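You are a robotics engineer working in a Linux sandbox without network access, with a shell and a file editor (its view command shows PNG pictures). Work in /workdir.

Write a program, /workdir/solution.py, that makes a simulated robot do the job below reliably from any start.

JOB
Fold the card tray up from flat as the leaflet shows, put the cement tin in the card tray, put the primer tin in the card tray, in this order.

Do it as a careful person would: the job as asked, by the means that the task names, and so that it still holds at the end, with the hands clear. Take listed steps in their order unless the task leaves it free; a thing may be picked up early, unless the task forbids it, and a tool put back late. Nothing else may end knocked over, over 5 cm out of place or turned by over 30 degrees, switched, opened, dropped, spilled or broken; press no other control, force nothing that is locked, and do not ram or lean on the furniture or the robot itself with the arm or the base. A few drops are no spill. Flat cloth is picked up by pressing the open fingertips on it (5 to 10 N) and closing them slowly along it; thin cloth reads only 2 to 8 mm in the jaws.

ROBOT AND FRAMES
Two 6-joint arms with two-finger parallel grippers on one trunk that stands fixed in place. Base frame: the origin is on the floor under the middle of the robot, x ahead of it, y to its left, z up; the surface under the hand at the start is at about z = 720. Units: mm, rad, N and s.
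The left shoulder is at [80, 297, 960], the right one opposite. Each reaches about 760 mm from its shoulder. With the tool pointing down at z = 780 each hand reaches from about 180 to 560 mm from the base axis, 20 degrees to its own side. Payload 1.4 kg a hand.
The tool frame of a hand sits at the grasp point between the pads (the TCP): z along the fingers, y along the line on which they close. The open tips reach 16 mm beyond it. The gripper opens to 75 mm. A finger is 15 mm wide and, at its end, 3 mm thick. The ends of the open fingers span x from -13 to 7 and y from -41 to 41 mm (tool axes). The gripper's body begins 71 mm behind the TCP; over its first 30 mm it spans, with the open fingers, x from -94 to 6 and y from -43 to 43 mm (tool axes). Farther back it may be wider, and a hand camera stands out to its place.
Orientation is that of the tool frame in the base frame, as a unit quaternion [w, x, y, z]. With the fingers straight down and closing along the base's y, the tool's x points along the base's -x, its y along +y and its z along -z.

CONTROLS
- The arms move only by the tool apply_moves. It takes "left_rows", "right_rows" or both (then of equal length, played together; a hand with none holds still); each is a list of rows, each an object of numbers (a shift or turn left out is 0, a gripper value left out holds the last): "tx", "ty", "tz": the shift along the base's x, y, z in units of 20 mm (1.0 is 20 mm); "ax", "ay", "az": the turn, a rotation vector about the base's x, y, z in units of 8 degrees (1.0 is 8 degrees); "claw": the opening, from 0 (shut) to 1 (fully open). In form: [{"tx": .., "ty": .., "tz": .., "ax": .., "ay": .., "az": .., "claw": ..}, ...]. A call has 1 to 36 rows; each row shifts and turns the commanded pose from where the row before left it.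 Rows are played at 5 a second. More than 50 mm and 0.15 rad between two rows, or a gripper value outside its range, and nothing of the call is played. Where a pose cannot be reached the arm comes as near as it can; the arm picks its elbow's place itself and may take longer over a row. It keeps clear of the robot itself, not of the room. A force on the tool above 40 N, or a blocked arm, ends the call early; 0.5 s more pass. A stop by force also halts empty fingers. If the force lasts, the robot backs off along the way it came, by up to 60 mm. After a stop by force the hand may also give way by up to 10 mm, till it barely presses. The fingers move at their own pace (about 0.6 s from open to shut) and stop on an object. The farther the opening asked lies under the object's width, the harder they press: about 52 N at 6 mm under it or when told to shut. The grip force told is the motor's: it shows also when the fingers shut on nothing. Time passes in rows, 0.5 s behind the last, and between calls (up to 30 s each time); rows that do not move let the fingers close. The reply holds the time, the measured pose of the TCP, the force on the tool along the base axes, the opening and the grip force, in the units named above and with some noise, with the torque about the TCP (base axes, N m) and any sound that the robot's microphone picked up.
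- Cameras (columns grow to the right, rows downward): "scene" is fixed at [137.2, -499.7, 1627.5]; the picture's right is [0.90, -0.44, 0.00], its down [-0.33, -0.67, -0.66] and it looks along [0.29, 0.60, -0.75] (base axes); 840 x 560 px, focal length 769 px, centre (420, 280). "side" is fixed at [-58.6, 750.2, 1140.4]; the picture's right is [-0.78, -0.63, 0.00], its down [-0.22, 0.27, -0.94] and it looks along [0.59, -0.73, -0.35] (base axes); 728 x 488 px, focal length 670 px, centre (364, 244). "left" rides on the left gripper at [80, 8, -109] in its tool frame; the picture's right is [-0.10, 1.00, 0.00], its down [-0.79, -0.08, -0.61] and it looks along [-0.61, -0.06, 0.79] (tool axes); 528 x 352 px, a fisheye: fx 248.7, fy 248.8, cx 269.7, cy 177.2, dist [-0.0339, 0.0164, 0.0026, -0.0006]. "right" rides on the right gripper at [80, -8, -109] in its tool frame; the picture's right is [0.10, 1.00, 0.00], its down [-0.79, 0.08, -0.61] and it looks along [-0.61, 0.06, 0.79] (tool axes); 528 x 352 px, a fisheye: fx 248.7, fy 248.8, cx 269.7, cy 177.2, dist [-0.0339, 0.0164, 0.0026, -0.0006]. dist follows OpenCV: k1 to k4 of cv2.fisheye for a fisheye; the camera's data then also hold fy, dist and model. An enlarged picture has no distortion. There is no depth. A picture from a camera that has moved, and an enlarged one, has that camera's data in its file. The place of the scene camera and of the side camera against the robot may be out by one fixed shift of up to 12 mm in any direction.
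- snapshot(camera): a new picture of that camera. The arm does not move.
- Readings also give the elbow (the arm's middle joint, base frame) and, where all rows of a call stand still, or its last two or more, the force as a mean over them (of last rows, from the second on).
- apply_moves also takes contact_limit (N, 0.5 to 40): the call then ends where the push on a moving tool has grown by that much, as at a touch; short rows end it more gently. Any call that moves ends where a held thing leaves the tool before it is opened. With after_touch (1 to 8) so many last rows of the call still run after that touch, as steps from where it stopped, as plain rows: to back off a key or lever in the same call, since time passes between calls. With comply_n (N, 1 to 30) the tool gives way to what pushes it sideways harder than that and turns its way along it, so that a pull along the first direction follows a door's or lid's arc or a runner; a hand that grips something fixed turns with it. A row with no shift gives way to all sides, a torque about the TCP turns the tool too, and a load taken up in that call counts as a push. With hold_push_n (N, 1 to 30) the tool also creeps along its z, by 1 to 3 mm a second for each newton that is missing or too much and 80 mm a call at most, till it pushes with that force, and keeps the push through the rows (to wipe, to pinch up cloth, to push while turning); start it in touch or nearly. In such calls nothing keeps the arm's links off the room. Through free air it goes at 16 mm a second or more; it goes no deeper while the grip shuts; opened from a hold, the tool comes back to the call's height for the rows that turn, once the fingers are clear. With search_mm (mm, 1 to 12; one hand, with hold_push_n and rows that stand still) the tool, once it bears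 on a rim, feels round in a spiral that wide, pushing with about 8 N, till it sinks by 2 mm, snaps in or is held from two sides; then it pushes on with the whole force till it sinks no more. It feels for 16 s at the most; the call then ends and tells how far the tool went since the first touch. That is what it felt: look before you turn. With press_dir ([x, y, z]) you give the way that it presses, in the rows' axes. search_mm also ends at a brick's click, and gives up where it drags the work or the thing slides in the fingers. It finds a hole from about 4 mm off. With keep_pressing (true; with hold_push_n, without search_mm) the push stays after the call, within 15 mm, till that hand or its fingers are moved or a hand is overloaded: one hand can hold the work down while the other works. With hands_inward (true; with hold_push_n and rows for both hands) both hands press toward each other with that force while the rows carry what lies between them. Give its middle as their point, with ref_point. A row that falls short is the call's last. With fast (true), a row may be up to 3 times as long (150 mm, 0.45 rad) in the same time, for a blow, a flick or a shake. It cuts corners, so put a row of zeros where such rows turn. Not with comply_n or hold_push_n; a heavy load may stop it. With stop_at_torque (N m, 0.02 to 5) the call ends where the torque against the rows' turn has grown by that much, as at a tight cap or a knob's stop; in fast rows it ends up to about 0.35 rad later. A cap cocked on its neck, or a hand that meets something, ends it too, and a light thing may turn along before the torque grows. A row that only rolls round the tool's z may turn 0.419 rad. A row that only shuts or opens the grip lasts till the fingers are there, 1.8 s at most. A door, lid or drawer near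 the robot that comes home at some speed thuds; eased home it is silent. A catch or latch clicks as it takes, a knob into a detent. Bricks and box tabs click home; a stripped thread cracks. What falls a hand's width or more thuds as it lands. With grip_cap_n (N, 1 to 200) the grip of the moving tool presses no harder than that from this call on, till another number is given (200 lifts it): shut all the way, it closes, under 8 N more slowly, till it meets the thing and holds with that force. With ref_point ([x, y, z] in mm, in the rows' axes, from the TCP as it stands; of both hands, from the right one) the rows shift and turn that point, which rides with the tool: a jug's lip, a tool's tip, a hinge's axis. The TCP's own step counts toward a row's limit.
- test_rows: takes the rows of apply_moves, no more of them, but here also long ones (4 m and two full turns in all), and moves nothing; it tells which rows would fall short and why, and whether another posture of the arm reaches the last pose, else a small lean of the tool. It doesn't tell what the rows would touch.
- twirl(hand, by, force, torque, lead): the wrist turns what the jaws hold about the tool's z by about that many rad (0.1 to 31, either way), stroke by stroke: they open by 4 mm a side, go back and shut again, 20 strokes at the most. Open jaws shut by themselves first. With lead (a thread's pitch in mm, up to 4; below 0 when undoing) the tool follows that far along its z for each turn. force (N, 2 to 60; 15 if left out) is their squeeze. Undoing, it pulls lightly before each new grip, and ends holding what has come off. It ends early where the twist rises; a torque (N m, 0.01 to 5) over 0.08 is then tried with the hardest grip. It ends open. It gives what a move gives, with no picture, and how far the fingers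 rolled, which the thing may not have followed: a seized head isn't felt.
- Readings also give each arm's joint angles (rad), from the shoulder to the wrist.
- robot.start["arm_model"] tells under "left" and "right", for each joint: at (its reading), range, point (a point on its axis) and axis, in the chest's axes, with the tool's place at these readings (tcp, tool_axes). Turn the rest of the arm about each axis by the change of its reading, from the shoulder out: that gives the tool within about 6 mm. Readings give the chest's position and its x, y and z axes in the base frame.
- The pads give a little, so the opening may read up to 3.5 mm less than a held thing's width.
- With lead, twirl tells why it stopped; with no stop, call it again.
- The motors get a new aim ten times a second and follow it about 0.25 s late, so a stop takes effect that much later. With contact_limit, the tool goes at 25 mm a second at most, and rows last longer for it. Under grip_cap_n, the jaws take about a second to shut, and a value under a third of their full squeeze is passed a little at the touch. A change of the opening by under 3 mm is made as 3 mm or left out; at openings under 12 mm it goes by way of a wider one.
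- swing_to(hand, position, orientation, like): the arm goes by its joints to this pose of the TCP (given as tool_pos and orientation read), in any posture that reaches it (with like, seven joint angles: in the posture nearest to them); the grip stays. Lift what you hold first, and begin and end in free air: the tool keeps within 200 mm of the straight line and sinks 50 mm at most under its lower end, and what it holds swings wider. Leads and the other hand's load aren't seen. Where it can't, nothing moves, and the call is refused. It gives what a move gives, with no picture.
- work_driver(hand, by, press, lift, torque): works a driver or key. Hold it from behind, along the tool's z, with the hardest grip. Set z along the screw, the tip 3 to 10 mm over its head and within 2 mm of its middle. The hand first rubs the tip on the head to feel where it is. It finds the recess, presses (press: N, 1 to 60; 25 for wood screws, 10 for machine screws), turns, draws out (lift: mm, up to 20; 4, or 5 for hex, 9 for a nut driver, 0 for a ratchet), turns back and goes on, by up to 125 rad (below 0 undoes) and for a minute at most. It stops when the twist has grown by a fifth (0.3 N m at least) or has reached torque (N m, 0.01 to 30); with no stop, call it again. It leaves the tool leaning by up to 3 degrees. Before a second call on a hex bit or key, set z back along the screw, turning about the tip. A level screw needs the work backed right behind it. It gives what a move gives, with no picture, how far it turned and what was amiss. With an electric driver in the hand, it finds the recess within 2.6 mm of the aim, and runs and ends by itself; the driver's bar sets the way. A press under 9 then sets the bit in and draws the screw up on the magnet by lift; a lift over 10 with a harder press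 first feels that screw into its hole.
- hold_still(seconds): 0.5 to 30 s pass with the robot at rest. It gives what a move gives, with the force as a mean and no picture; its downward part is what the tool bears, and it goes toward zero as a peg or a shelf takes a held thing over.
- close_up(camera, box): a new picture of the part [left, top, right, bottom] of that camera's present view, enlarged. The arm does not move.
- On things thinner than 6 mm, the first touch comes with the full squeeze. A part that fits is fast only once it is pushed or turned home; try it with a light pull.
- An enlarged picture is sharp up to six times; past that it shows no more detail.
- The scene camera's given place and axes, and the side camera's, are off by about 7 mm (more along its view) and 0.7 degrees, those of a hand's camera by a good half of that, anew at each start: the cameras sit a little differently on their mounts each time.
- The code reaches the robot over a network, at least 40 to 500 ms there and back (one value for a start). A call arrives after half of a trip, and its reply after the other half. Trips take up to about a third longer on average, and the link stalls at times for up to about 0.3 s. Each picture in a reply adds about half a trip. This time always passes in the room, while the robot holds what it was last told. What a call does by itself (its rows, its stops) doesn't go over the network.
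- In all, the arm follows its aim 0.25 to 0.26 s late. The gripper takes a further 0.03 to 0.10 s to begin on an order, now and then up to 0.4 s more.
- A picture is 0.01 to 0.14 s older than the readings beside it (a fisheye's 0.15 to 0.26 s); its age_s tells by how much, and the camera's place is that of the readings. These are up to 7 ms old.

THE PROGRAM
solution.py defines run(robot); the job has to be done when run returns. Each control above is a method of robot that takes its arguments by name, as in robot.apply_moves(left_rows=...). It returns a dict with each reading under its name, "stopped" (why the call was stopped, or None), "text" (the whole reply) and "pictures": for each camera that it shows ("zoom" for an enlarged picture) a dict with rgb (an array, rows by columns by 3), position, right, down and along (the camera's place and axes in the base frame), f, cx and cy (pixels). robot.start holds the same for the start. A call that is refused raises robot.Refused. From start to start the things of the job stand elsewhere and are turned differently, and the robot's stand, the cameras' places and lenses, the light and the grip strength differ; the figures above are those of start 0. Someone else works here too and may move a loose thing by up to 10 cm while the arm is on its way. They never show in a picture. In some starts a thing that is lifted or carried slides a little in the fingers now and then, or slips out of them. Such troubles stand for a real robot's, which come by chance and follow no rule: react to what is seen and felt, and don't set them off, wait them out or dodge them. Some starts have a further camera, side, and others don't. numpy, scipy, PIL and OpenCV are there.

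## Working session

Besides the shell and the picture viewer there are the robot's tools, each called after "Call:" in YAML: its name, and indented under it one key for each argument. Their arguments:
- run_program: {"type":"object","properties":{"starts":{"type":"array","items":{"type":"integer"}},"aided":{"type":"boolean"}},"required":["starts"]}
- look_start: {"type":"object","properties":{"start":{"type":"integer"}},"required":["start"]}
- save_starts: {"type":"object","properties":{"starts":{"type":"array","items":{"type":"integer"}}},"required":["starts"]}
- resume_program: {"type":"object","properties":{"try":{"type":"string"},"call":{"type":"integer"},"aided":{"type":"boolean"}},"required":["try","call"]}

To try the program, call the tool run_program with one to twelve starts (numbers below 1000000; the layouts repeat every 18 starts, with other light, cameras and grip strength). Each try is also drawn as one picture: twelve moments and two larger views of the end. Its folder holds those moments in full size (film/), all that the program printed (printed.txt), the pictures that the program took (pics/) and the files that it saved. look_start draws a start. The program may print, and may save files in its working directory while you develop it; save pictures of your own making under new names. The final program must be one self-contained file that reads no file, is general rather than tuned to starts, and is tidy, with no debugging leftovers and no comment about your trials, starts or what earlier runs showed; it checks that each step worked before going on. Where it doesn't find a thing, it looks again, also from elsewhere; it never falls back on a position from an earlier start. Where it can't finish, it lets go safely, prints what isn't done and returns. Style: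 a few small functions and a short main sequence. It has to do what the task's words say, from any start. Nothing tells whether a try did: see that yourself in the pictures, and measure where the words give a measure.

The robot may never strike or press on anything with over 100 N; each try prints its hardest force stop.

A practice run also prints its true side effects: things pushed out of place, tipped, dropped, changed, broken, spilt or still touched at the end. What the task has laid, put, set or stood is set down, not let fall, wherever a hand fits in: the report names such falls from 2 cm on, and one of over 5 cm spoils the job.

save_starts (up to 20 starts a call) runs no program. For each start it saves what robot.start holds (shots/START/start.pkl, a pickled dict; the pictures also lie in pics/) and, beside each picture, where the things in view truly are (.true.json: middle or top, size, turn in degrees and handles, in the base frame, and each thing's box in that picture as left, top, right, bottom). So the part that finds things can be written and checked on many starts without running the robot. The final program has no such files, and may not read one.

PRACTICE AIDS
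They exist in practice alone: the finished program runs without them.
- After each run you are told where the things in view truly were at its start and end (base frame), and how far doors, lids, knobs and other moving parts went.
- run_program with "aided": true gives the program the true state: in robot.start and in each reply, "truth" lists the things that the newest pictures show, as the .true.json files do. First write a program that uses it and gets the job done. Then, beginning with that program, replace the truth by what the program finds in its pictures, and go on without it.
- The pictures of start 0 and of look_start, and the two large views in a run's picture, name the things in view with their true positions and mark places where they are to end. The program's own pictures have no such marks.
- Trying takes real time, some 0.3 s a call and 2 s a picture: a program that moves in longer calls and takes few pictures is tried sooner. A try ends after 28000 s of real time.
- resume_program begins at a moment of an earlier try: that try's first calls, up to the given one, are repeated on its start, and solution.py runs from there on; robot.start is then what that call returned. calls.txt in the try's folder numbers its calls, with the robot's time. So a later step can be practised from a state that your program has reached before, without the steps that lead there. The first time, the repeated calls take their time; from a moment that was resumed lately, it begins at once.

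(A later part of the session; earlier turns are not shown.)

Call:
run_program:
  starts: [17,0,6]
  aided: true

```text
start 17: the program ran to its end; ended at 759 s after 454 calls; force stops 0; side effects: none; picture: runs/046_start17/film.png
truly, at the start (base frame, mm): card tray middle [421.0, 262.0, 721.0], turned -91.0 degrees; cement tin middle [475.0, -132.0, 764.0], turned 69.0 degrees; card tray inside top [425.0, 262.0, 723.0], turned -91.0 degrees; primer tin middle [382.0, -96.0, 764.0], turned 69.0 degrees; blue t-shirt middle [463.0, -406.0, 765.0], its own corners (two of the hem, then the upper outer ends) [[563.0, -450.0, 722.0], [530.0, -431.0, 721.0], [560.0, -366.0, 750.0], [560.0, -381.0, 724.0]], the middle of its top edge [405.0, -384.0, 798.0], 12% lying open; card tray front wall middle [345.0, 263.0, 721.0], turned to -0.0 degrees (shut 90.0, open 0.0); card tray right front ear middle [345.0, 136.0, 721.0], turned to 0.0 degrees (shut 90.0, open 0.0); card tray right outer wall middle [419.0, 129.0, 721.0], turned to 0.0 degrees (shut 90.0, open 0.0); card tray right wall top middle [418.0, 102.0, 721.0], turned to -0.0 degrees (shut 90.0, open 0.0); card tray left front ear middle [349.0, 390.0, 721.0], turned to 0.0 degrees (shut 90.0, open 0.0); card tray right inner wall middle [418.0, 75.0, 721.0], turned to -0.0 degrees (shut 90.0, open 0.0); card tray back wall middle [497.0, 260.0, 721.0], turned to -0.0 degrees (shut 90.0, open 0.0); card tray right back ear middle [493.0, 133.0, 721.0], turned to 0.0 degrees (shut 90.0, open 0.0); card tray left outer wall middle [423.0, 394.0, 721.0], turned to 0.0 degrees (shut 90.0, open 0.0); card tray left wall top middle [424.0, 421.0, 721.0], turned to -0.0 degrees (shut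 90.0, open 0.0); card tray left back ear middle [497.0, 387.0, 721.0], turned to 0.0 degrees (shut 90.0, open 0.0)
truly, at the end (base frame, mm): card tray middle [391.0, 264.0, 721.0], turned -69.0 degrees; cement tin middle [475.0, -132.0, 764.0], turned 69.0 degrees; card tray inside top [394.0, 265.0, 723.0], turned -69.0 degrees; primer tin middle [382.0, -96.0, 764.0], turned 69.0 degrees; card tray left wall top middle [340.0, 391.0, 763.0], turned to 56.5 degrees (shut 90.0, open 0.0); card tray left inner wall middle [349.0, 369.0, 770.0], turned to 59.8 degrees (shut 90.0, open 0.0); card tray left outer wall middle [345.0, 379.0, 741.0], turned to 51.8 degrees (shut 90.0, open 0.0); card tray left back ear middle [379.0, 374.0, 745.0], turned to 85.3 degrees (shut 90.0, open 0.0); card tray left front ear middle [324.0, 352.0, 744.0], turned to 86.2 degrees (shut 90.0, open 0.0); tin board middle [429.0, -114.0, 724.0], turned 69.0 degrees; card tray back wall middle [439.0, 283.0, 746.0], turned to 88.6 degrees (shut 90.0, open 0.0); card tray front wall middle [343.0, 245.0, 746.0], turned to 89.8 degrees (shut 90.0, open 0.0); blue t-shirt middle [463.0, -406.0, 765.0], its own corners (two of the hem, then the upper outer ends) [[563.0, -450.0, 722.0], [530.0, -431.0, 721.0], [560.0, -366.0, 750.0], [560.0, -381.0, 724.0]], the middle of its top edge [405.0, -384.0, 798.0], 12% lying open; card tray right wall top middle [429.0, 166.0, 769.0], turned to 91.8 degrees (shut 90.0, open 0.0); card tray right inner wall middle [428.0, 169.0, 746.0], turned to 87.3 degrees (shut 90.0, open 0.0); card tray right back ear middle [457.0, 177.0, 745.0], turned to 89.4 degrees (shut 90.0, open 0.0)
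truly, parts that move: card tray front wall turns from 90 (shut) to 0 (open) degrees: -0 at the start, -0 to 139.2 on the way, 89.8 at the end; card tray right front ear turns from 90 (shut) to 0 (open) degrees: 0 at the start, -3.5 to 154.9 on the way, 89.4 at the end; card tray right outer wall turns from 90 (shut) to 0 (open) degrees: 0 at the start, -1.1 to 92.8 on the way, 89.4 at the end; card tray right wall top turns from 90 (shut) to 0 (open) degrees: -0 at the start, -0 to 100.2 on the way, 91.8 at the end; card tray left front ear turns from 90 (shut) to 0 (open) degrees: 0 at the start, -6.3 to 154.5 on the way, 86.2 at the end; card tray right inner wall turns from 90 (shut) to 0 (open) degrees: -0 at the start, -0 to 98.8 on the way, 87.3 at the end; card tray back wall turns from 90 (shut) to 0 (open) degrees: -0 at the start, -0 to 125.9 on the way, 88.6 at the end; card tray right back ear turns from 90 (shut) to 0 (open) degrees: 0 at the start, -0.6 to 153.4 on the way, 89.4 at the end
find_card ok call 8 5s
fold_first_wall ok call 38 64s
fold_second_wall ok call 57 106s
fold_ear -1 -1 ok call 69 137s
fold_ear -1 1 ok call 81 163s
fold_ear 1 -1 ok call 104 214s
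fold_ear 1 1 ok call 116 240s
close_first_end: the left hand fell short
close_first_end: the left hand fell short
close_first_end ok call 333 564s
turn_round ok call 344 586s
close_second_end: the tab did not click
close_second_end: the right hand fell short
close_second_end: the right hand fell short
close_second_end: the right hand fell short
close_second_end: the right hand fell short
close_second_end FAILED call 454 759s

start 0: the program ran to its end; ended at 587 s after 309 calls; force stops 0; side effects: none; picture: runs/046_start0/film.png
truly, at the start (base frame, mm): card tray middle [538.0, 239.0, 721.0], turned -98.0 degrees; cement tin middle [449.0, -167.0, 764.0], turned 1.0 degrees; card tray inside top [542.0, 238.0, 723.0], turned -98.0 degrees; primer tin middle [446.0, -67.0, 764.0], turned 1.0 degrees; card tray front wall middle [463.0, 249.0, 721.0], turned to -0.0 degrees (shut 90.0, open 0.0); card tray right front ear middle [447.0, 123.0, 721.0], turned to 0.0 degrees (shut 90.0, open 0.0); blue t-shirt middle [564.0, -406.0, 765.0], its own corners (two of the hem, then the upper outer ends) [[663.0, -450.0, 722.0], [630.0, -431.0, 721.0], [660.0, -366.0, 750.0], [661.0, -381.0, 724.0]], the middle of its top edge [505.0, -384.0, 798.0], 12% lying open; card tray left front ear middle [483.0, 375.0, 721.0], turned to 0.0 degrees (shut 90.0, open 0.0); card tray right outer wall middle [519.0, 107.0, 721.0], turned to 0.0 degrees (shut 90.0, open 0.0); card tray right wall top middle [515.0, 80.0, 721.0], turned to -0.0 degrees (shut 90.0, open 0.0); card tray left outer wall middle [557.0, 370.0, 721.0], turned to 0.0 degrees (shut 90.0, open 0.0); card tray right inner wall middle [511.0, 54.0, 721.0], turned to -0.0 degrees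 (shut 90.0, open 0.0); card tray back wall middle [613.0, 228.0, 721.0], turned to -0.0 degrees (shut 90.0, open 0.0); card tray left wall top middle [561.0, 397.0, 721.0], turned to -0.0 degrees (shut 90.0, open 0.0); card tray right back ear middle [593.0, 102.0, 721.0], turned to 0.0 degrees (shut 90.0, open 0.0); card tray left inner wall middle [565.0, 423.0, 721.0], turned to -0.0 degrees (shut 90.0, open 0.0)
truly, at the end (base frame, mm): card tray middle [436.0, 277.0, 721.0], turned 111.0 degrees; cement tin middle [449.0, -167.0, 764.0], turned 1.0 degrees; card tray inside top [432.0, 275.0, 723.0], turned 111.0 degrees; primer tin middle [446.0, -67.0, 764.0], turned 1.0 degrees; card tray right inner wall middle [394.0, 386.0, 775.0], turned to 62.0 degrees (shut 90.0, open 0.0); card tray right wall top middle [386.0, 406.0, 762.0], turned to 42.8 degrees (shut 90.0, open 0.0); card tray right back ear middle [359.0, 363.0, 751.0], turned to 81.1 degrees (shut 90.0, open 0.0); card tray right outer wall middle [391.0, 392.0, 740.0], turned to 50.3 degrees (shut 90.0, open 0.0); card tray right front ear middle [431.0, 391.0, 749.0], turned to 81.8 degrees (shut 90.0, open 0.0); tin board middle [447.0, -117.0, 724.0], turned 1.0 degrees; card tray back wall middle [379.0, 255.0, 744.0], turned to 65.6 degrees (shut 90.0, open 0.0); card tray front wall middle [490.0, 298.0, 745.0], turned to 75.5 degrees (shut 90.0, open 0.0); card tray left inner wall middle [503.0, 103.0, 723.0], turned to 0.4 degrees (shut 90.0, open 0.0); card tray left back ear middle [437.0, 161.0, 751.0], turned to 80.3 degrees (shut 90.0, open 0.0); card tray left front ear middle [508.0, 189.0, 749.0], turned to 82.1 degrees (shut 90.0, open 0.0); card tray left wall top middle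 [494.0, 128.0, 722.0], turned to 0.9 degrees (shut 90.0, open 0.0)
truly, parts that move: card tray front wall turns from 90 (shut) to 0 (open) degrees: -0 at the start, -0.3 to 139.2 on the way, 75.5 at the end; card tray right front ear turns from 90 (shut) to 0 (open) degrees: 0 at the start, -4 to 154.5 on the way, 81.8 at the end; card tray left front ear turns from 90 (shut) to 0 (open) degrees: 0 at the start, -7.2 to 154.9 on the way, 82.1 at the end; card tray right outer wall turns from 90 (shut) to 0 (open) degrees: 0 at the start, -1.2 to 92.6 on the way, 50.3 at the end; card tray right wall top turns from 90 (shut) to 0 (open) degrees: -0 at the start, -0 to 76.7 on the way, 42.8 at the end; card tray left outer wall turns from 90 (shut) to 0 (open) degrees: 0 at the start, -2.7 to 9.3 on the way, 0.9 at the end; card tray right inner wall turns from 90 (shut) to 0 (open) degrees: -0 at the start, -0 to 110.4 on the way, 62 at the end; card tray back wall turns from 90 (shut) to 0 (open) degrees: -0 at the start, -0 to 127 on the way, 65.6 at the end
find_card ok call 4 2s
fold_first_wall ok call 44 83s
fold_second_wall ok call 63 128s
fold_ear -1 -1 ok call 75 160s
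fold_ear -1 1 ok call 87 187s
fold_ear 1 -1 ok call 110 241s
fold_ear 1 1 ok call 122 268s
close_first_end: the card is not where it was
close_first_end: the card is not where it was
close_first_end: the left jaws read 0.0 mm, not 2.1
close_first_end: the right hand cannot reach [487. 182. 830.]
close_first_end: the tab did not click
close_first_end FAILED call 309 587s

start 6: the program ran to its end; ended at 392 s after 241 calls; force stops 0; side effects: none; picture: runs/046_start6/film.png
truly, at the start (base frame, mm): card tray middle [444.0, 86.0, 721.0], turned -84.0 degrees; cement tin middle [438.0, -319.0, 764.0], turned 29.0 degrees; card tray inside top [448.0, 87.0, 723.0], turned -84.0 degrees; primer tin middle [389.0, -232.0, 764.0], turned 29.0 degrees; blue t-shirt middle [463.0, -556.0, 765.0], its own corners (two of the hem, then the upper outer ends) [[563.0, -600.0, 722.0], [530.0, -581.0, 721.0], [560.0, -516.0, 750.0], [560.0, -531.0, 724.0]], the middle of its top edge [405.0, -534.0, 798.0], 12% lying open; card tray left inner wall middle [424.0, 272.0, 721.0], turned to -0.0 degrees (shut 90.0, open 0.0); card tray left wall top middle [427.0, 245.0, 721.0], turned to -0.0 degrees (shut 90.0, open 0.0); card tray left front ear middle [357.0, 205.0, 721.0], turned to 0.0 degrees (shut 90.0, open 0.0); tin board middle [413.0, -275.0, 724.0], turned 29.0 degrees; card tray left outer wall middle [430.0, 218.0, 721.0], turned to 0.0 degrees (shut 90.0, open 0.0); card tray left back ear middle [504.0, 221.0, 721.0], turned to 0.0 degrees (shut 90.0, open 0.0)
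truly, at the end (base frame, mm): card tray middle [430.0, 249.0, 721.0], turned 109.0 degrees; cement tin middle [438.0, -319.0, 764.0], turned 29.0 degrees; card tray inside top [427.0, 248.0, 723.0], turned 109.0 degrees; primer tin middle [389.0, -232.0, 764.0], turned 29.0 degrees; card tray right inner wall middle [370.0, 425.0, 723.0], turned to 0.0 degrees (shut 90.0, open 0.0); card tray right back ear middle [331.0, 349.0, 742.0], turned to 0.0 degrees (shut 90.0, open 0.0); card tray right wall top middle [379.0, 400.0, 722.0], turned to 0.0 degrees (shut 90.0, open 0.0); card tray right front ear middle [430.0, 365.0, 749.0], turned to 77.4 degrees (shut 90.0, open 0.0); card tray right outer wall middle [388.0, 374.0, 722.0], turned to 0.9 degrees (shut 90.0, open 0.0); tin board middle [413.0, -275.0, 724.0], turned 29.0 degrees; card tray back wall middle [371.0, 229.0, 743.0], turned to 63.1 degrees (shut 90.0, open 0.0); card tray front wall middle [485.0, 267.0, 745.0], turned to 75.1 degrees (shut 90.0, open 0.0); card tray left inner wall middle [490.0, 72.0, 722.0], turned to 0.1 degrees (shut 90.0, open 0.0); card tray left back ear middle [425.0, 132.0, 752.0], turned to 80.1 degrees (shut 90.0, open 0.0); card tray left wall top middle [482.0, 98.0, 722.0], turned to 0.1 degrees (shut 90.0, open 0.0); card tray left outer wall middle [473.0, 123.0, 722.0], turned to 0.1 degrees (shut 90.0, open 0.0)
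truly, parts that move: card tray left inner wall turns from 90 (shut) to 0 (open) degrees: -0 at the start, -0 to 0.1 on the way, 0.1 at the end; card tray left wall top turns from 90 (shut) to 0 (open) degrees: -0 at the start, -0 to 0.2 on the way, 0.1 at the end; card tray left front ear turns from 90 (shut) to 0 (open) degrees: 0 at the start, -7.1 to 153 on the way, 80.5 at the end; card tray left outer wall turns from 90 (shut) to 0 (open) degrees: 0 at the start, -0.1 to 2.8 on the way, 0.1 at the end; card tray left back ear turns from 90 (shut) to 0 (open) degrees: 0 at the start, -0.1 to 152.5 on the way, 80.1 at the end; card tray front wall turns from 90 (shut) to 0 (open) degrees: -0 at the start, -0 to 139.5 on the way, 75.1 at the end; card tray back wall turns from 90 (shut) to 0 (open) degrees: -0 at the start, -0 to 123.9 on the way, 63.1 at the end; card tray right front ear turns from 90 (shut) to 0 (open) degrees: 0 at the start, -4.2 to 147.1 on the way, 77.4 at the end
find_card ok call 4 2s
fold_first_wall: the card does not slide to the edge
fold_first_wall ok call 135 198s
fold_second_wall ok call 154 241s
fold_ear -1 -1 ok call 166 272s
fold_ear -1 1 ok call 178 298s
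fold_ear 1 -1 ok call 201 350s
fold_ear: the left hand cannot reach [346. 227. 796.]
fold_ear: the left hand cannot reach [343. 224. 795.]
fold_ear: the left hand cannot reach [342. 223. 795.]
fold_ear: the left hand cannot reach [343. 223. 795.]
fold_ear: the left hand cannot reach [343. 223. 795.]
fold_ear 1 1 FAILED call 241 392s
```

```bash
cd /workdir/runs/046_start17; grep -n "=====" log.txt | tr '\n' ' '; echo; grep LOOK log.txt | cut -c1-200 | head -32
```

```text
1:===== find_card () 4:===== fold_first_wall () 35:===== fold_second_wall () 55:===== fold_ear (-1, -1) 68:===== fold_ear (-1, 1) 81:===== fold_ear (1, -1) 105:===== fold_ear (1, 1) 118:===== close_first_end () 339:===== turn_round () 351:===== close_second_end () 
10 LOOK l  agree 0.99 cpu 0.2 [427.7 266.1  89.1]  | true [421 262 721] -91.0 t0 
19 LOOK l  agree 0.99 cpu 0.2 [295.1 476.8  93. ]  | true [288 465 721] -87.0 t0 
22 LOOK l  agree 0.97 cpu 0.2 [294.6 477.8  93. ]  | true [288 465 721] -87.0 t0 
28 LOOK l  agree 0.73 cpu 0.2 [315.5 474.6  91.8] w+=36 | true [308 464 725] -88.0 t3 fw=31
38 LOOK l  agree 0.92 cpu 0.2 [295.7 481.6  89.2] w-=73 | true [290 474 721] 89.0 t0 fw=74
41 LOOK l  agree 0.97 cpu 0.2 [294.2 481.9  89.2] w-=73 | true [290 474 721] 89.0 t0 fw=74
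47 LOOK l  agree 0.55 cpu 0.2 [310.9 478.1  87.6] w+=36 w-=74 | true [307 472 725] 88.0 t4 bw=30 fw=74
57 LOOK l  agree 0.94 cpu 0.2 [393.8 380.6  81.1] w+=68 w-=73 | true [391 375 721] 81.0 t0 bw=64 fw=73
59 LOOK l  agree 0.99 cpu 0.2 [394.  380.1  81.1] w+=67 w-=73 | true [391 375 721] 81.0 t0 bw=64 fw=73
69 LOOK l  agree 0.95 cpu 0.3 [403.1 385.4  77.6] w+=67 w-=73 e--=85 | true [399 378 721] 78.0 t0 bw=64 fw=74 lfe=81
71 LOOK l  agree 0.97 cpu 0.2 [403.5 385.7  77.6] w+=67 w-=73 e--=84 | true [399 378 721] 78.0 t0 bw=64 fw=74 lfe=81
81 LOOK l  agree 0.94 cpu 0.3 [402.2 392.8  81.6] w+=66 w-=73 e-+=82 e--=84 | true [395 385 721] 82.0 t0 bw=64 fw=74 lbe=80 lfe=81
83 LOOK l  agree 0.96 cpu 0.2 [398.4 392.7  82. ] w+=67 w-=73 e-+=82 e--=84 | true [395 385 721] 82.0 t0 bw=64 fw=74 lbe=80 lfe=81
92 LOOK l  agree 0.95 cpu 0.2 [400.9 265.4  98.5] w+=66 w-=73 e-+=82 e--=84 | true [395 258 721] 99.0 t0 bw=64 fw=73 lbe=80 lfe=81
94 LOOK l  agree 0.97 cpu 0.2 [401.1 265.4  98.4] w+=66 w-=73 e-+=82 e--=84 | true [395 258 721] 99.0 t0 bw=64 fw=73 lbe=80 lfe=81
104 LOOK l  agree 0.94 cpu 0.3 [409.8 262.8 101.2] w+=66 w-=74 e+-=85 e-+=82 e--=84 | true [404 256 721] 101.0 t0 bw=64 fw=74 lbe=80 lfe=81 rfe=81
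106 LOOK l  agree 0.96 cpu 0.2 [409.8 262.6 101.2] w+=66 w-=74 e+-=85 e-+=82 e--=84 | true [404 256 721] 101.0 t0 bw=64 fw=74 lbe=80 lfe=81 rfe=81
116 LOOK l  agree 0.92 cpu 0.3 [404.9 255.7  98.8] w+=65 w-=73 e++=83 e+-=85 e-+=82 e--=84 | true [395 248 721] 98.0 t0 bw=64 fw=74 lbe=80 lfe=81 rbe=81 rfe=81
118 LOOK l  agree 0.99 cpu 0.2 [405.2 255.9  98.7] w+=65 w-=74 e++=83 e+-=85 e-+=82 e--=84 | true [395 248 721] 98.0 t0 bw=64 fw=74 lbe=80 lfe=81 rbe=81 rfe=81
125 LOOK r  agree 0.98 cpu 0.2 [411.4 271.8 109.8] w+=83 w-=74 e++=83 e+-=84 e-+=82 e--=84 | true [404 265 724] 109.0 t2 bw=83 fw=74 lbe=80 lfe=81 rbe=81 rfe=81
127 LOOK r  agree 0.94 cpu 0.2 [411.1 271.4 109.7] w+=83 w-=74 e++=83 e+-=84 e-+=82 e--=84 | true [404 265 724] 109.0 t2 bw=83 fw=74 lbe=80 lfe=81 rbe=81 rfe=81
129 LOOK r  agree 0.89 cpu 0.2 [410.9 271.1 109.9] w+=83 w-=74 e++=83 e+-=84 e-+=82 e--=84 | true [404 265 724] 109.0 t2 bw=83 fw=74 lbe=80 lfe=81 rbe=81 rfe=81
151 LOOK l  agree 0.90 cpu 0.3 [414.6 269.6 109.7] w+=83 w-=74 e++=83 e+-=84 o+=49 t+=26 e-+=82 e--=84 | true [406 263 721] 109.0 t0 bw=82 fw=74 lbe=92 lfe=91 rbe=81 rfe=81 row=48 rwt=27
153 LOOK l  agree 0.91 cpu 0.2 [413.8 269.7 109.6] w+=83 w-=74 e++=83 e+-=84 o+=49 t+=26 e-+=82 e--=84 | true [405 263 721] 109.0 t0 bw=82 fw=74 lbe=92 lfe=91 rbe=81 rfe=81 row=48 rwt=27
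166 LOOK l  agree 0.79 cpu 0.2 [411.1 272.4 109.8] w+=83 w-=93 e++=83 e+-=84 o+=49 t+=26 e-+=82 e--=84 | true [403 263 722] 110.0 t0 bw=64 fw=92 lbe=90 lfe=90 rbe=81 rfe=87 row=47 rwt=27
168 LOOK l  agree 0.62 cpu 0.2 [409.8 272.  109.7] w+=83 w-=93 e++=83 e+-=84 o+=49 t+=27 e-+=82 e--=84 | true [403 263 722] 110.0 t0 bw=64 fw=92 lbe=90 lfe=90 rbe=81 rfe=87 row=47 rwt=27
192 LOOK l  agree 0.98 cpu 0.2 [410.2 273.1 108.5] w+=77 w-=76 e++=83 e+-=85 o+=44 t+=26 e-+=82 e--=79 | true [405 265 721] 109.0 t0 bw=64 fw=74 lbe=80 lfe=81 rbe=81 rfe=81 row=43 rwt=26
194 LOOK l  agree 0.74 cpu 0.2 [410.7 273.5 108.4] w+=77 w-=76 e++=82 e+-=85 o+=44 t+=27 e-+=82 e--=79 | true [405 265 721] 109.0 t0 bw=64 fw=74 lbe=80 lfe=81 rbe=81 rfe=81 row=43 rwt=26
201 LOOK r  agree 0.98 cpu 0.2 [411.8 274.  109.5] w+=82 w-=76 e++=82 e+-=85 o+=45 t+=26 e-+=74 e--=78 | true [406 266 721] 110.0 t0 bw=83 fw=74 lbe=80 lfe=81 rbe=80 rfe=81 row=43 rwt=26
203 LOOK r  agree 0.94 cpu 0.2 [411.8 272.4 110.3] w+=81 w-=76 e++=81 e+-=85 o+=45 t+=26 e-+=76 e--=80 | true [406 266 721] 110.0 t0 bw=83 fw=74 lbe=80 lfe=81 rbe=80 rfe=81 row=43 rwt=26
205 LOOK r  agree 0.89 cpu 0.2 [411.4 271.7 110.4] w+=82 w-=75 e++=81 e+-=84 o+=45 t+=25 e-+=78 e--=80 | true [406 266 721] 110.0 t0 bw=83 fw=74 lbe=80 lfe=81 rbe=80 rfe=81 row=43 rwt=26
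212 LOOK l  agree 0.91 cpu 0.2 [412.7 272.9 110.8] w+=82 w-=75 e++=83 e+-=84 o+=45 t+=26 e-+=78 e--=80 | true [405 267 722] 110.0 t0 bw=83 fw=74 lbe=92 lfe=92 rbe=80 rfe=81 row=43 rwt=26
```

```bash
cd /workdir/runs/046_start17; awk '/close_first_end/,/turn_round/' log.txt | grep -v "^[0-9]* [0-9]*s . [0-9]* .*o [0-9.]* $" | cut -c1-230 | head -70
```

```text
===== close_first_end ()
118 LOOK l  agree 0.99 cpu 0.2 [405.2 255.9  98.7] w+=65 w-=74 e++=83 e+-=85 e-+=82 e--=84 | true [395 248 721] 98.0 t0 bw=64 fw=74 lbe=80 lfe=81 rbe=81 rfe=81
125 LOOK r  agree 0.98 cpu 0.2 [411.4 271.8 109.8] w+=83 w-=74 e++=83 e+-=84 e-+=82 e--=84 | true [404 265 724] 109.0 t2 bw=83 fw=74 lbe=80 lfe=81 rbe=81 rfe=81
127 LOOK r  agree 0.94 cpu 0.2 [411.1 271.4 109.7] w+=83 w-=74 e++=83 e+-=84 e-+=82 e--=84 | true [404 265 724] 109.0 t2 bw=83 fw=74 lbe=80 lfe=81 rbe=81 rfe=81
129 LOOK r  agree 0.89 cpu 0.2 [410.9 271.1 109.9] w+=83 w-=74 e++=83 e+-=84 e-+=82 e--=84 | true [404 265 724] 109.0 t2 bw=83 fw=74 lbe=80 lfe=81 rbe=81 rfe=81
151 LOOK l  agree 0.90 cpu 0.3 [414.6 269.6 109.7] w+=83 w-=74 e++=83 e+-=84 o+=49 t+=26 e-+=82 e--=84 | true [406 263 721] 109.0 t0 bw=82 fw=74 lbe=92 lfe=91 rbe=81 rfe=81 row=48 rwt=27
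153 LOOK l  agree 0.91 cpu 0.2 [413.8 269.7 109.6] w+=83 w-=74 e++=83 e+-=84 o+=49 t+=26 e-+=82 e--=84 | true [405 263 721] 109.0 t0 bw=82 fw=74 lbe=92 lfe=91 rbe=81 rfe=81 row=48 rwt=27
166 LOOK l  agree 0.79 cpu 0.2 [411.1 272.4 109.8] w+=83 w-=93 e++=83 e+-=84 o+=49 t+=26 e-+=82 e--=84 | true [403 263 722] 110.0 t0 bw=64 fw=92 lbe=90 lfe=90 rbe=81 rfe=87 row=47 rwt=27
168 LOOK l  agree 0.62 cpu 0.2 [409.8 272.  109.7] w+=83 w-=93 e++=83 e+-=84 o+=49 t+=27 e-+=82 e--=84 | true [403 263 722] 110.0 t0 bw=64 fw=92 lbe=90 lfe=90 rbe=81 rfe=87 row=47 rwt=27
   NOTE left hand out of reach, approached as far as the arm can: row 5 (row 5: the arm would meet the other arm; short by 9.0 mm and 0.0 rad)
   stand clear <run_path>.Trouble: the left hand fell short
   NOTE left hand out of reach, approached as far as the arm can: row 1 (row 1: the arm would meet the other arm; short by 10.0 mm and 0.0 rad)
   NOTE left hand out of reach, approached as far as the arm can: row 1 (row 1: the arm would meet the other arm; short by 24.0 mm and 0.0 rad)
192 LOOK l  agree 0.98 cpu 0.2 [410.2 273.1 108.5] w+=77 w-=76 e++=83 e+-=85 o+=44 t+=26 e-+=82 e--=79 | true [405 265 721] 109.0 t0 bw=64 fw=74 lbe=80 lfe=81 rbe=81 rfe=81 row=43 rwt=26
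194 LOOK l  agree 0.74 cpu 0.2 [410.7 273.5 108.4] w+=77 w-=76 e++=82 e+-=85 o+=44 t+=27 e-+=82 e--=79 | true [405 265 721] 109.0 t0 bw=64 fw=74 lbe=80 lfe=81 rbe=81 rfe=81 row=43 rwt=26
201 LOOK r  agree 0.98 cpu 0.2 [411.8 274.  109.5] w+=82 w-=76 e++=82 e+-=85 o+=45 t+=26 e-+=74 e--=78 | true [406 266 721] 110.0 t0 bw=83 fw=74 lbe=80 lfe=81 rbe=80 rfe=81 row=43 rwt=26
203 LOOK r  agree 0.94 cpu 0.2 [411.8 272.4 110.3] w+=81 w-=76 e++=81 e+-=85 o+=45 t+=26 e-+=76 e--=80 | true [406 266 721] 110.0 t0 bw=83 fw=74 lbe=80 lfe=81 rbe=80 rfe=81 row=43 rwt=26
205 LOOK r  agree 0.89 cpu 0.2 [411.4 271.7 110.4] w+=82 w-=75 e++=81 e+-=84 o+=45 t+=25 e-+=78 e--=80 | true [406 266 721] 110.0 t0 bw=83 fw=74 lbe=80 lfe=81 rbe=80 rfe=81 row=43 rwt=26
212 LOOK l  agree 0.91 cpu 0.2 [412.7 272.9 110.8] w+=82 w-=75 e++=83 e+-=84 o+=45 t+=26 e-+=78 e--=80 | true [405 267 722] 110.0 t0 bw=83 fw=74 lbe=92 lfe=92 rbe=80 rfe=81 row=43 rwt=26
214 LOOK l  agree 0.90 cpu 0.2 [412.8 273.  110.8] w+=82 w-=75 e++=83 e+-=84 o+=45 t+=26 e-+=78 e--=80 | true [405 267 722] 111.0 t0 bw=83 fw=74 lbe=92 lfe=92 rbe=80 rfe=81 row=43 rwt=26
227 LOOK l  agree 0.91 cpu 0.2 [413.1 274.3 112.3] w+=82 w-=95 e++=83 e+-=84 o+=45 t+=26 e-+=78 e--=80 | true [403 266 722] 111.0 t0 bw=84 fw=92 lbe=91 lfe=91 rbe=80 rfe=87 row=43 rwt=26
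229 LOOK l  agree 0.86 cpu 0.2 [412.2 273.5 112.3] w+=82 w-=95 e++=83 e+-=84 o+=45 t+=26 e-+=78 e--=80 | true [403 266 722] 111.0 t0 bw=84 fw=92 lbe=91 lfe=91 rbe=80 rfe=87 row=43 rwt=26
   NOTE left hand out of reach, approached as far as the arm can: row 6 (row 6: the arm would meet the other arm; short by 13.0 mm and 0.0 rad)
   stand clear <run_path>.Trouble: the left hand fell short
   NOTE left hand out of reach, approached as far as the arm can: row 1 (row 1: the arm would meet the other arm; short by 10.0 mm and 0.0 rad)
   NOTE left hand out of reach, approached as far as the arm can: row 1 (row 1: the arm would meet the other arm; short by 22.0 mm and 0.0 rad)
253 LOOK l  agree 0.98 cpu 0.2 [411.8 273.9 110.7] w+=79 w-=75 e++=83 e+-=85 o+=45 t+=25 e-+=78 e--=79 | true [406 267 721] 111.0 t0 bw=64 fw=74 lbe=80 lfe=81 rbe=81 rfe=81 row=43 rwt=26
255 LOOK l  agree 0.68 cpu 0.2 [412.4 274.5 110.5] w+=79 w-=75 e++=80 e+-=85 o+=45 t+=26 e-+=78 e--=79 | true [406 267 721] 111.0 t0 bw=64 fw=74 lbe=80 lfe=81 rbe=81 rfe=81 row=43 rwt=26
262 LOOK r  agree 0.98 cpu 0.2 [414.5 271.6 111.6] w+=83 w-=75 e++=79 e+-=85 o+=45 t+=26 e-+=78 e--=80 | true [407 267 721] 111.0 t0 bw=84 fw=74 lbe=80 lfe=81 rbe=80 rfe=81 row=43 rwt=26
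264 LOOK r  agree 0.94 cpu 0.2 [414.8 271.  111.7] w+=83 w-=74 e++=79 e+-=85 o+=45 t+=25 e-+=78 e--=81 | true [407 267 721] 111.0 t0 bw=84 fw=74 lbe=80 lfe=81 rbe=80 rfe=81 row=43 rwt=26
266 LOOK r  agree 0.89 cpu 0.2 [414.1 270.2 111.6] w+=83 w-=74 e++=79 e+-=84 o+=45 t+=25 e-+=80 e--=81 | true [407 267 721] 111.0 t0 bw=84 fw=74 lbe=80 lfe=81 rbe=80 rfe=81 row=43 rwt=26
273 LOOK l  agree 0.92 cpu 0.2 [414.6 270.9 111.3] w+=83 w-=74 e++=83 e+-=84 o+=45 t+=26 e-+=80 e--=81 | true [407 267 721] 111.0 t0 bw=84 fw=74 lbe=89 lfe=89 rbe=80 rfe=81 row=43 rwt=26
275 LOOK l  agree 0.89 cpu 0.2 [414.9 270.9 111.2] w+=83 w-=75 e++=83 e+-=84 o+=44 t+=26 i+=2 e-+=80 e--=81 | true [407 267 721] 111.0 t0 bw=84 fw=74 lbe=89 lfe=89 rbe=80 rfe=81 row=43 rwt=26
288 LOOK l  agree 0.80 cpu 0.2 [414.2 271.8 111. ] w+=83 w-=93 e++=82 e+-=84 o+=44 t+=26 i+=2 e-+=80 e--=81 | true [407 265 722] 111.0 t0 bw=64 fw=92 lbe=88 lfe=89 rbe=80 rfe=87 row=43 rwt=26
290 LOOK l  agree 0.62 cpu 0.2 [413.1 271.5 110.7] w+=83 w-=93 e++=82 e+-=84 o+=44 t+=27 e-+=80 e--=81 | true [407 265 722] 111.0 t0 bw=64 fw=92 lbe=88 lfe=89 rbe=80 rfe=87 row=43 rwt=26
303 LOOK l  agree 0.94 cpu 0.2 [416.  272.  110.1] w+=93 w-=93 e++=82 e+-=84 o+=44 t+=27 e-+=80 e--=81 | true [412 265 722] 110.0 t0 bw=91 fw=91 lbe=89 lfe=89 rbe=87 rfe=87 row=43 rwt=26
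306 LOOK l  agree 0.90 cpu 0.2 [415.8 271.7 110.2] w+=93 w-=92 e++=82 e+-=84 o+=44 t+=28 e-+=80 e--=81 | true [412 266 722] 111.0 t0 bw=91 fw=91 lbe=91 lfe=91 rbe=86 rfe=87 row=43 rwt=26
319 540s l 3 [16] -> [101.   8.  14.] [ -0.  -0. -57.] F [1. 1. 1.] o 16.6 stopped in row 2 (left hand): the held thing left the tool; the comman
   NOTE heard: click
333 LOOK l  agree 0.94 cpu 0.3 [418.7 272.9 110.3] w+=91 w-=91 e++=89 e+-=89 o+=90 t+=88 i+=92 e-+=80 e--=81 | true [413 268 721] 110.0 t0 bw=90 fw=90 lbe=80 lfe=81 rbe=89 rfe=89 riw=87 row=89 rwt=91
===== turn_round ()
```

```bash
cd /workdir/runs/046_start17; awk '/close_second_end/,0' log.txt | cut -c1-200 | head -68
```

```text
===== close_second_end ()
345 591s r 19 [45] -> [-109.   -5.  107.] [ -0. -37. -44.] F [-1. -3.  0.] o 45.2 
346 LOOK r  agree 0.99 cpu 0.2 [392.2 268.7 111.2] w+=91 w-=90 e++=81 e+-=80 e-+=89 e--=89 o-=90 t-=88 i-=92 | true [388 265 721] -69.0 t0 bw=89 fw=90 lbe=80 lfe=81 rbe=89 rfe=89 riw=87 row=89 rwt=91
347 593s r 6  -> [-107.   -8.   60.] [ -0. -38. -43.] F [0. 0. 1.] o 45.2 
348 LOOK r  agree 0.96 cpu 0.2 [392.5 268.7 111.4] w+=90 w-=90 e++=81 e+-=80 e-+=89 e--=89 o-=90 t-=88 i-=92 | true [388 265 721] -69.0 t0 bw=89 fw=90 lbe=80 lfe=81 rbe=89 rfe=89 riw=87 row=89 rwt=91
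349 595s r 5  -> [-106.   -7.   25.] [ -0. -38. -43.] F [-1. -1.  2.] o 45.2 
350 LOOK r  agree 0.85 cpu 0.2 [392.9 269.  111.5] w+=90 w-=90 e++=81 e+-=80 e-+=89 e--=89 o-=89 t-=88 i-=92 | true [388 265 721] -69.0 t0 bw=89 fw=90 lbe=80 lfe=81 rbe=89 rfe=89 riw=87 row=89 rwt=91
351 596s r 2  -> [-105.   -7.   14.] [ -0. -38. -43.] F [-0. -1.  2.] o 45.2 
352 597s r 2  -> [-105.  -10.   12.] [  0. -38. -43.] F [-1. -2.  1.] o 45.2 
353 600s r 3 [0] -> [-104.  -13.   13.] [  0. -38. -42.] F [-1. -0.  0.] o 8.8 
354 605s l 24 [0] -> [250.  10.  68.] [-44.  -0. -37.] F [-2. -5.  2.] o 0.0 
355 607s r 4  -> [-106.  -15.   12.] [  8. -39. -42.] F [0. 2. 2.] o 8.8 
356 608s l 6  -> [224.   9.  11.] [-44.  -0. -37.] F [-1.  0.  1.] o 0.0 
357 610s l 4  -> [185.  11.   6.] [-44.   0. -37.] F [ 1.  2. -0.] o 0.0 
358 611s l 2  -> [183.  10.  10.] [-44.  -0. -37.] F [-0.  2. -1.] o 0.0 
359 612s l 2  -> [178.  10.  23.] [-44.  -0. -37.] F [ 1.  2. -1.] o 0.0 
360 613s r 4  -> [-104.  -15.   12.] [  1. -38. -43.] F [1. 2. 3.] o 8.8 
361 615s r 7  -> [-102.  -12.   11.] [ -1. -38. -43.] F [-2. -4.  9.] o 8.8 
362 617s l 5 [10] -> [169.  10.  41.] [-44.  -0. -37.] F [-2.  0. -1.] o 9.9 
363 618s l 4 [25] -> [158.  11.  55.] [-44.  -0. -37.] F [ 1.  2. -2.] o 24.7 
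364 620s l 4 [38] -> [131.  11.  63.] [-44.  -0. -36.] F [ 0.  2. -1.] o 37.7 
365 621s l 6 [38] -> [105.   9.  58.] [-44.  -0. -36.] F [-0.  5. -1.] o 37.7 
366 623s l 5 [38] -> [92.  9. 49.] [-32.  -0. -48.] F [-1.  5.  3.] o 38.0 
367 626s l 15  -> [193.  10. 115.] [-44.  -0. -37.] F [ 1.  1. -2.] o 37.7 
368 629s r 8  -> [-104.  -15.   13.] [ -0. -39. -42.] F [2. 1. 2.] o 8.8 
369 634s l 25 [75] -> [128.  -2. 116.] [  0.   0. -57.] F [1. 1. 0.] o 74.9 
370 LOOK l  agree 0.94 cpu 0.3 [395.  265.7 111.6] w+=90 w-=90 e++=81 e+-=81 o+=47 t+=28 i+=3 e-+=89 e--=89 o-=89 t-=88 i-=92 | true [389 265 722] -69.0 t0 bw=89 fw=89 lbe=85 lfe=85 low=47 lwt=32 rbe=
371 637s r 8  -> [-100.  -12.   10.] [ -1. -38. -43.] F [-1. -1.  7.] o 8.8 
372 642s l 24 [25] -> [191.   9. 123.] [-44.  -0. -37.] F [-1. -2.  0.] o 25.0 
373 LOOK l  agree 0.85 cpu 0.2 [395.3 265.7 111.5] w+=90 w-=90 e++=81 e+-=81 o+=47 t+=28 i+=3 e-+=89 e--=89 o-=89 t-=88 i-=92 | true [389 264 722] -69.0 t0 bw=89 fw=89 lbe=85 lfe=85 low=47 lwt=32 rbe=
374 644s l 5  -> [188.   8.  65.] [-44.  -1. -37.] F [0. 0. 0.] o 25.0 
375 645s l 2  -> [187.  11.  61.] [-44.  -0. -37.] F [-0. -1.  1.] o 25.0 
376 647s l 6 [25] -> [151.  13.  57.] [-45.   1. -35.] F [-0.  1. -1.] o 25.0 
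377 648s l 4 [38] -> [133.  11.  60.] [-45.   0. -36.] F [ 0.  2. -0.] o 37.7 
378 650s l 5 [38] -> [107.  12.  55.] [-45.   1. -35.] F [ 0.  3. -1.] o 37.7 
379 651s l 4 [30] -> [102.  10.  46.] [-38.   1. -42.] F [-0.  2.  2.] o 29.9 
380 653s l 5 [26] -> [102.  11.  35.] [-26.   1. -51.] F [-0.  2.  4.] o 26.3 
381 654s l 4 [42] -> [92. 12. 32.] [-22.   1. -53.] F [ 0.  4. -0.] o 42.4 
382 656s l 4 [42] -> [91. 12. 26.] [-10.   1. -56.] F [2. 3. 1.] o 42.4 
383 657s l 3 [38] -> [94. 10. 17.] [ -2.   1. -57.] F [-2.  1.  3.] o 38.0 
384 659s l 5 [28] -> [99. 10. 13.] [  0.   0. -57.] F [-2.  2. -3.] o 25.7 
385 660s l 3 [22] -> [102.  10.  13.] [  1.   0. -57.] F [-1.  1.  2.] o 20.3 
386 662s l 3 [16] -> [107.   9.  13.] [  1.  -0. -57.] F [3. 1. 1.] o 14.8 stopped in row 3 (left hand): the held thing left the tool; the comman
387 662s l 3 [12] -> [107.   9.  13.] [  1.  -0. -57.] F [2. 1. 0.] o 11.2 stopped in row 2 (left hand): the held thing left the tool; the comman
388 664s l 6 [0] -> [107.   9.  13.] [  1.  -0. -57.] F [ 0.  0. -1.] o 8.6 
389 665s l 3 [22] -> [106.   9.  12.] [  1.  -0. -57.] F [ 1.  1. -0.] o 22.6 
390 667s l 7 [36] -> [107.  11.  84.] [  1.   0. -57.] F [-0. -0. -2.] o 35.6 
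   stand clear <run_path>.Trouble: the tab did not click
391 668s l 3 [36] -> [106.  12.  83.] [  1.   0. -57.] F [1. 1. 0.] o 35.6 
392 670s l 7 [36] -> [106.  12. 157.] [  1.   0. -57.] F [-0. -0. -2.] o 35.6 
393 671s l 1  -> [106.  12. 157.] [  1.   0. -57.] F [-0.  1. -0.] o 35.6 
394 673s l 7  -> [215. -14. 219.] [  0.  -1. -57.] F [3. 0. 1.] o 35.6 
395 674s r 3 [22] -> [-101.  -15.   14.] [ -1. -39. -42.] F [1. 2. 0.] o 22.9 
396 676s r 7 [36] -> [-100.   18.   72.] [ -1. -38. -42.] F [ 1.  0. -1.] o 35.9 
397 678s r 3  -> [-101.   18.  144.] [ -1. -38. -43.] F [-2. -6. -2.] o 35.9 
398 681s r 16  -> [-362.  212.  219.] [ -0.  -0. -57.] F [-2.  1. -0.] o 35.9 
399 684s l 9 [75] -> [ 39.  98. 181.] [ -0.   1. -57.] F [2. 0. 1.] o 74.6 
403 LOOK l  agree 0.98 cpu 0.2 [393.3 266.9 111.7] w+=89 w-=89 e++=81 e+-=81 o+=49 t+=61 i+=56 e-+=89 e--=89 o-=94 t-=87 i-=92 | true [391 264 721] -69.0 t0 bw=88 fw=89 lbe=85 lfe=86 liw=59 low=51 lwt
404 689s r 18 [45] -> [-107.  -13.  112.] [  0. -38. -42.] F [ 0. -1.  1.] o 44.7 
405 LOOK r  agree 0.96 cpu 0.2 [395.2 265.8 112.1] w+=89 w-=89 e++=81 e+-=81 o+=50 t+=58 i+=60 e-+=89 e--=89 o-=94 t-=88 i-=92 | true [391 264 721] -69.0 t0 bw=88 fw=89 lbe=85 lfe=86 liw=59 low=51 lwt
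406 691s r 6  -> [-105.  -12.   88.] [ -0. -39. -42.] F [-0.  0.  0.] o 44.7 
   NOTE right hand out of reach, approached as far as the arm can: row 3 (row 3: the arm would meet the other arm; short by 11.0 mm and 0.0 rad)
   stand clear <run_path>.Trouble: the right hand fell short
407 691s l 1  -> [ 37.  96. 183.] [ -1.   0. -57.] F [-0.  0. -0.] o 74.6 
408 693s l 7  -> [213. -17. 220.] [  0.  -0. -57.] F [-4. -3. -2.] o 74.6 
409 695s r 3 [45] -> [-104.  -12.   88.] [ -0. -39. -42.] F [ 0. -1.  0.] o 44.7 
410 696s r 6 [45] -> [-105.   25.  137.] [ -0. -38. -43.] F [1. 0. 0.] o 44.7 
411 697s r 1  -> [-106.   26.  142.] [ -1. -37. -43.] F [ 2.  4. -1.] o 44.7 
```

```bash
cd /workdir/runs/046_start17; sed -n '/^306 LOOK/,/^333 LOOK/p' log.txt | cut -c1-150; sed -n '/^168 LOOK/,/^192 LOOK/p' log.txt | cut -c1-150 | head -16
```

```text
306 LOOK l  agree 0.90 cpu 0.2 [415.8 271.7 110.2] w+=93 w-=92 e++=82 e+-=84 o+=44 t+=28 e-+=80 e--=81 | true [412 266 722] 111.0 t0 bw=91 fw=91 lbe=9
307 523s l 5  -> [190.  10.  64.] [-44.   0. -37.] F [-0.  0.  0.] o 24.7 
308 524s l 2  -> [187.  11.  60.] [-44.  -0. -37.] F [ 1.  1. -0.] o 24.7 
309 526s l 6 [25] -> [150.  13.  56.] [-45.   0. -35.] F [ 0.  2. -0.] o 24.7 
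310 528s l 4 [38] -> [133.  11.  60.] [-45.   0. -36.] F [ 2.  5. -3.] o 37.7 
311 529s l 5 [38] -> [107.  10.  54.] [-45.   0. -35.] F [-4. -3.  2.] o 37.7 
312 531s l 4 [30] -> [100.  10.  46.] [-39.   0. -42.] F [0. 4. 3.] o 29.9 
313 532s l 5 [26] -> [100.   9.  37.] [-26.   0. -51.] F [2. 2. 5.] o 26.0 
314 534s l 4 [42] -> [87. 11. 32.] [-23.   1. -53.] F [ 3.  3. -1.] o 42.1 
315 535s l 4 [42] -> [87. 10. 25.] [-12.   1. -56.] F [4. 2. 1.] o 42.1 
316 536s l 3 [38] -> [90.  8. 16.] [ -4.   0. -57.] F [-2. -2.  3.] o 38.2 
317 538s l 4 [28] -> [93.  9. 13.] [ -1.  -0. -57.] F [0. 1. 3.] o 28.1 
318 539s l 3 [22] -> [97.  9. 13.] [ -0.  -0. -57.] F [1. 2. 2.] o 20.5 
319 540s l 3 [16] -> [101.   8.  14.] [ -0.  -0. -57.] F [1. 1. 1.] o 16.6 stopped in row 2 (left hand): the held thing left the tool; the comman
320 542s l 3 [12] -> [104.   8.  14.] [  0.  -0. -57.] F [-1. -0.  1.] o 12.5 
321 544s l 6 [0] -> [105.   8.  14.] [  0.  -0. -57.] F [-1. -0.  1.] o 8.8 
   NOTE heard: click
322 545s l 3 [22] -> [104.   8.  14.] [  0.  -0. -57.] F [-0. -1. -0.] o 22.9 
323 547s l 7 [36] -> [105.  10.  86.] [  0.   0. -57.] F [-1.  0. -2.] o 35.9 
324 550s l 15 [30] -> [103.   1.  74.] [ -0.   0. -57.] F [ 4.  0. -1.] o 28.9 
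325 552s l 3  -> [103.  -1.  58.] [ -0.  -0. -57.] F [0. 0. 1.] o 28.9 
326 553s l 2  -> [103.   1.  56.] [ -0.   0. -57.] F [1. 1. 0.] o 28.9 
327 555s l 9  -> [106.   6.  48.] [  1.   1. -57.] F [-2. -0. 12.] o 28.6 
328 557s l 4  -> [104.   2.  96.] [ -0.   1. -57.] F [ 4.  0. -0.] o 28.9 
329 558s r 3 [16] -> [-103.  -14.    7.] [ -1. -38. -43.] F [-0. -0.  1.] o 16.1 
330 560s r 8 [30] -> [-104.   21.   78.] [ -1. -37. -43.] F [ 4.  6. -0.] o 30.2 
331 563s r 10  -> [-367.  230.  235.] [ -0.   1. -57.] F [4. 2. 2.] o 30.2 
332 564s l 3 [75] -> [129.   1.  98.] [ -0.   1. -57.] F [-0. -0.  0.] o 74.9 
333 LOOK l  agree 0.94 cpu 0.3 [418.7 272.9 110.3] w+=91 w-=91 e++=89 e+-=89 o+=90 t+=88 i+=92 e-+=80 e--=81 | true [413 268 721] 110.0 t0 bw=90 fw=90
168 LOOK l  agree 0.62 cpu 0.2 [409.8 272.  109.7] w+=83 w-=93 e++=83 e+-=84 o+=49 t+=27 e-+=82 e--=84 | true [403 263 722] 110.0 t0 bw=64 fw=92 lbe=9
169 327s l 4  -> [65. 54. 29.] [ -0.  -7. -57.] F [1. 0. 2.] o 40.0 
170 328s l 2  -> [65. 54. 19.] [ -0.  -7. -57.] F [ 0. -1.  0.] o 40.0 
171 329s l 2  -> [68. 54. 18.] [ -0.  -7. -57.] F [0. 0. 1.] o 40.0 
172 330s l 3 [0] -> [68. 52. 19.] [ -0.  -8. -57.] F [ 0. -1.  0.] o 2.1 
173 332s r 3 [0] -> [-106.  -10.    2.] [  0. -38. -43.] F [ 1. -0.  1.] o 2.3 
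174 333s l 3  -> [69. 53. 18.] [  0.  -7. -57.] F [0. 0. 7.] o 2.1 
175 335s l 9  -> [70. 48. 18.] [  1.   9. -57.] F [-7. -0. 14.] o 3.4 
176 336s r 3 [0] -> [-106.  -11.    2.] [  0. -38. -43.] F [1. 2. 2.] o 2.1 
177 338s l 3  -> [68. 48. 18.] [ -0.   2. -57.] F [2. 0. 0.] o 2.1 
178 339s l 3 [19] -> [69. 49. 17.] [ -0.   2. -57.] F [0. 1. 0.] o 19.0 
179 340s l 7 [36] -> [68. 49. 53.] [ -0.   2. -57.] F [-0.  0. -2.] o 35.9 
   NOTE left hand out of reach, approached as far as the arm can: row 5 (row 5: the arm would meet the other arm; short by 9.0 mm and 0.0 rad)
   stand clear <run_path>.Trouble: the left hand fell short
180 342s l 3 [36] -> [68. 49. 53.] [ -0.   2. -57.] F [-0. -0. -2.] o 35.9 
181 342s l 7 [36] -> [69. 49. 53.] [ -0.   2. -57.] F [ 1.  1. -1.] o 35.9 
```

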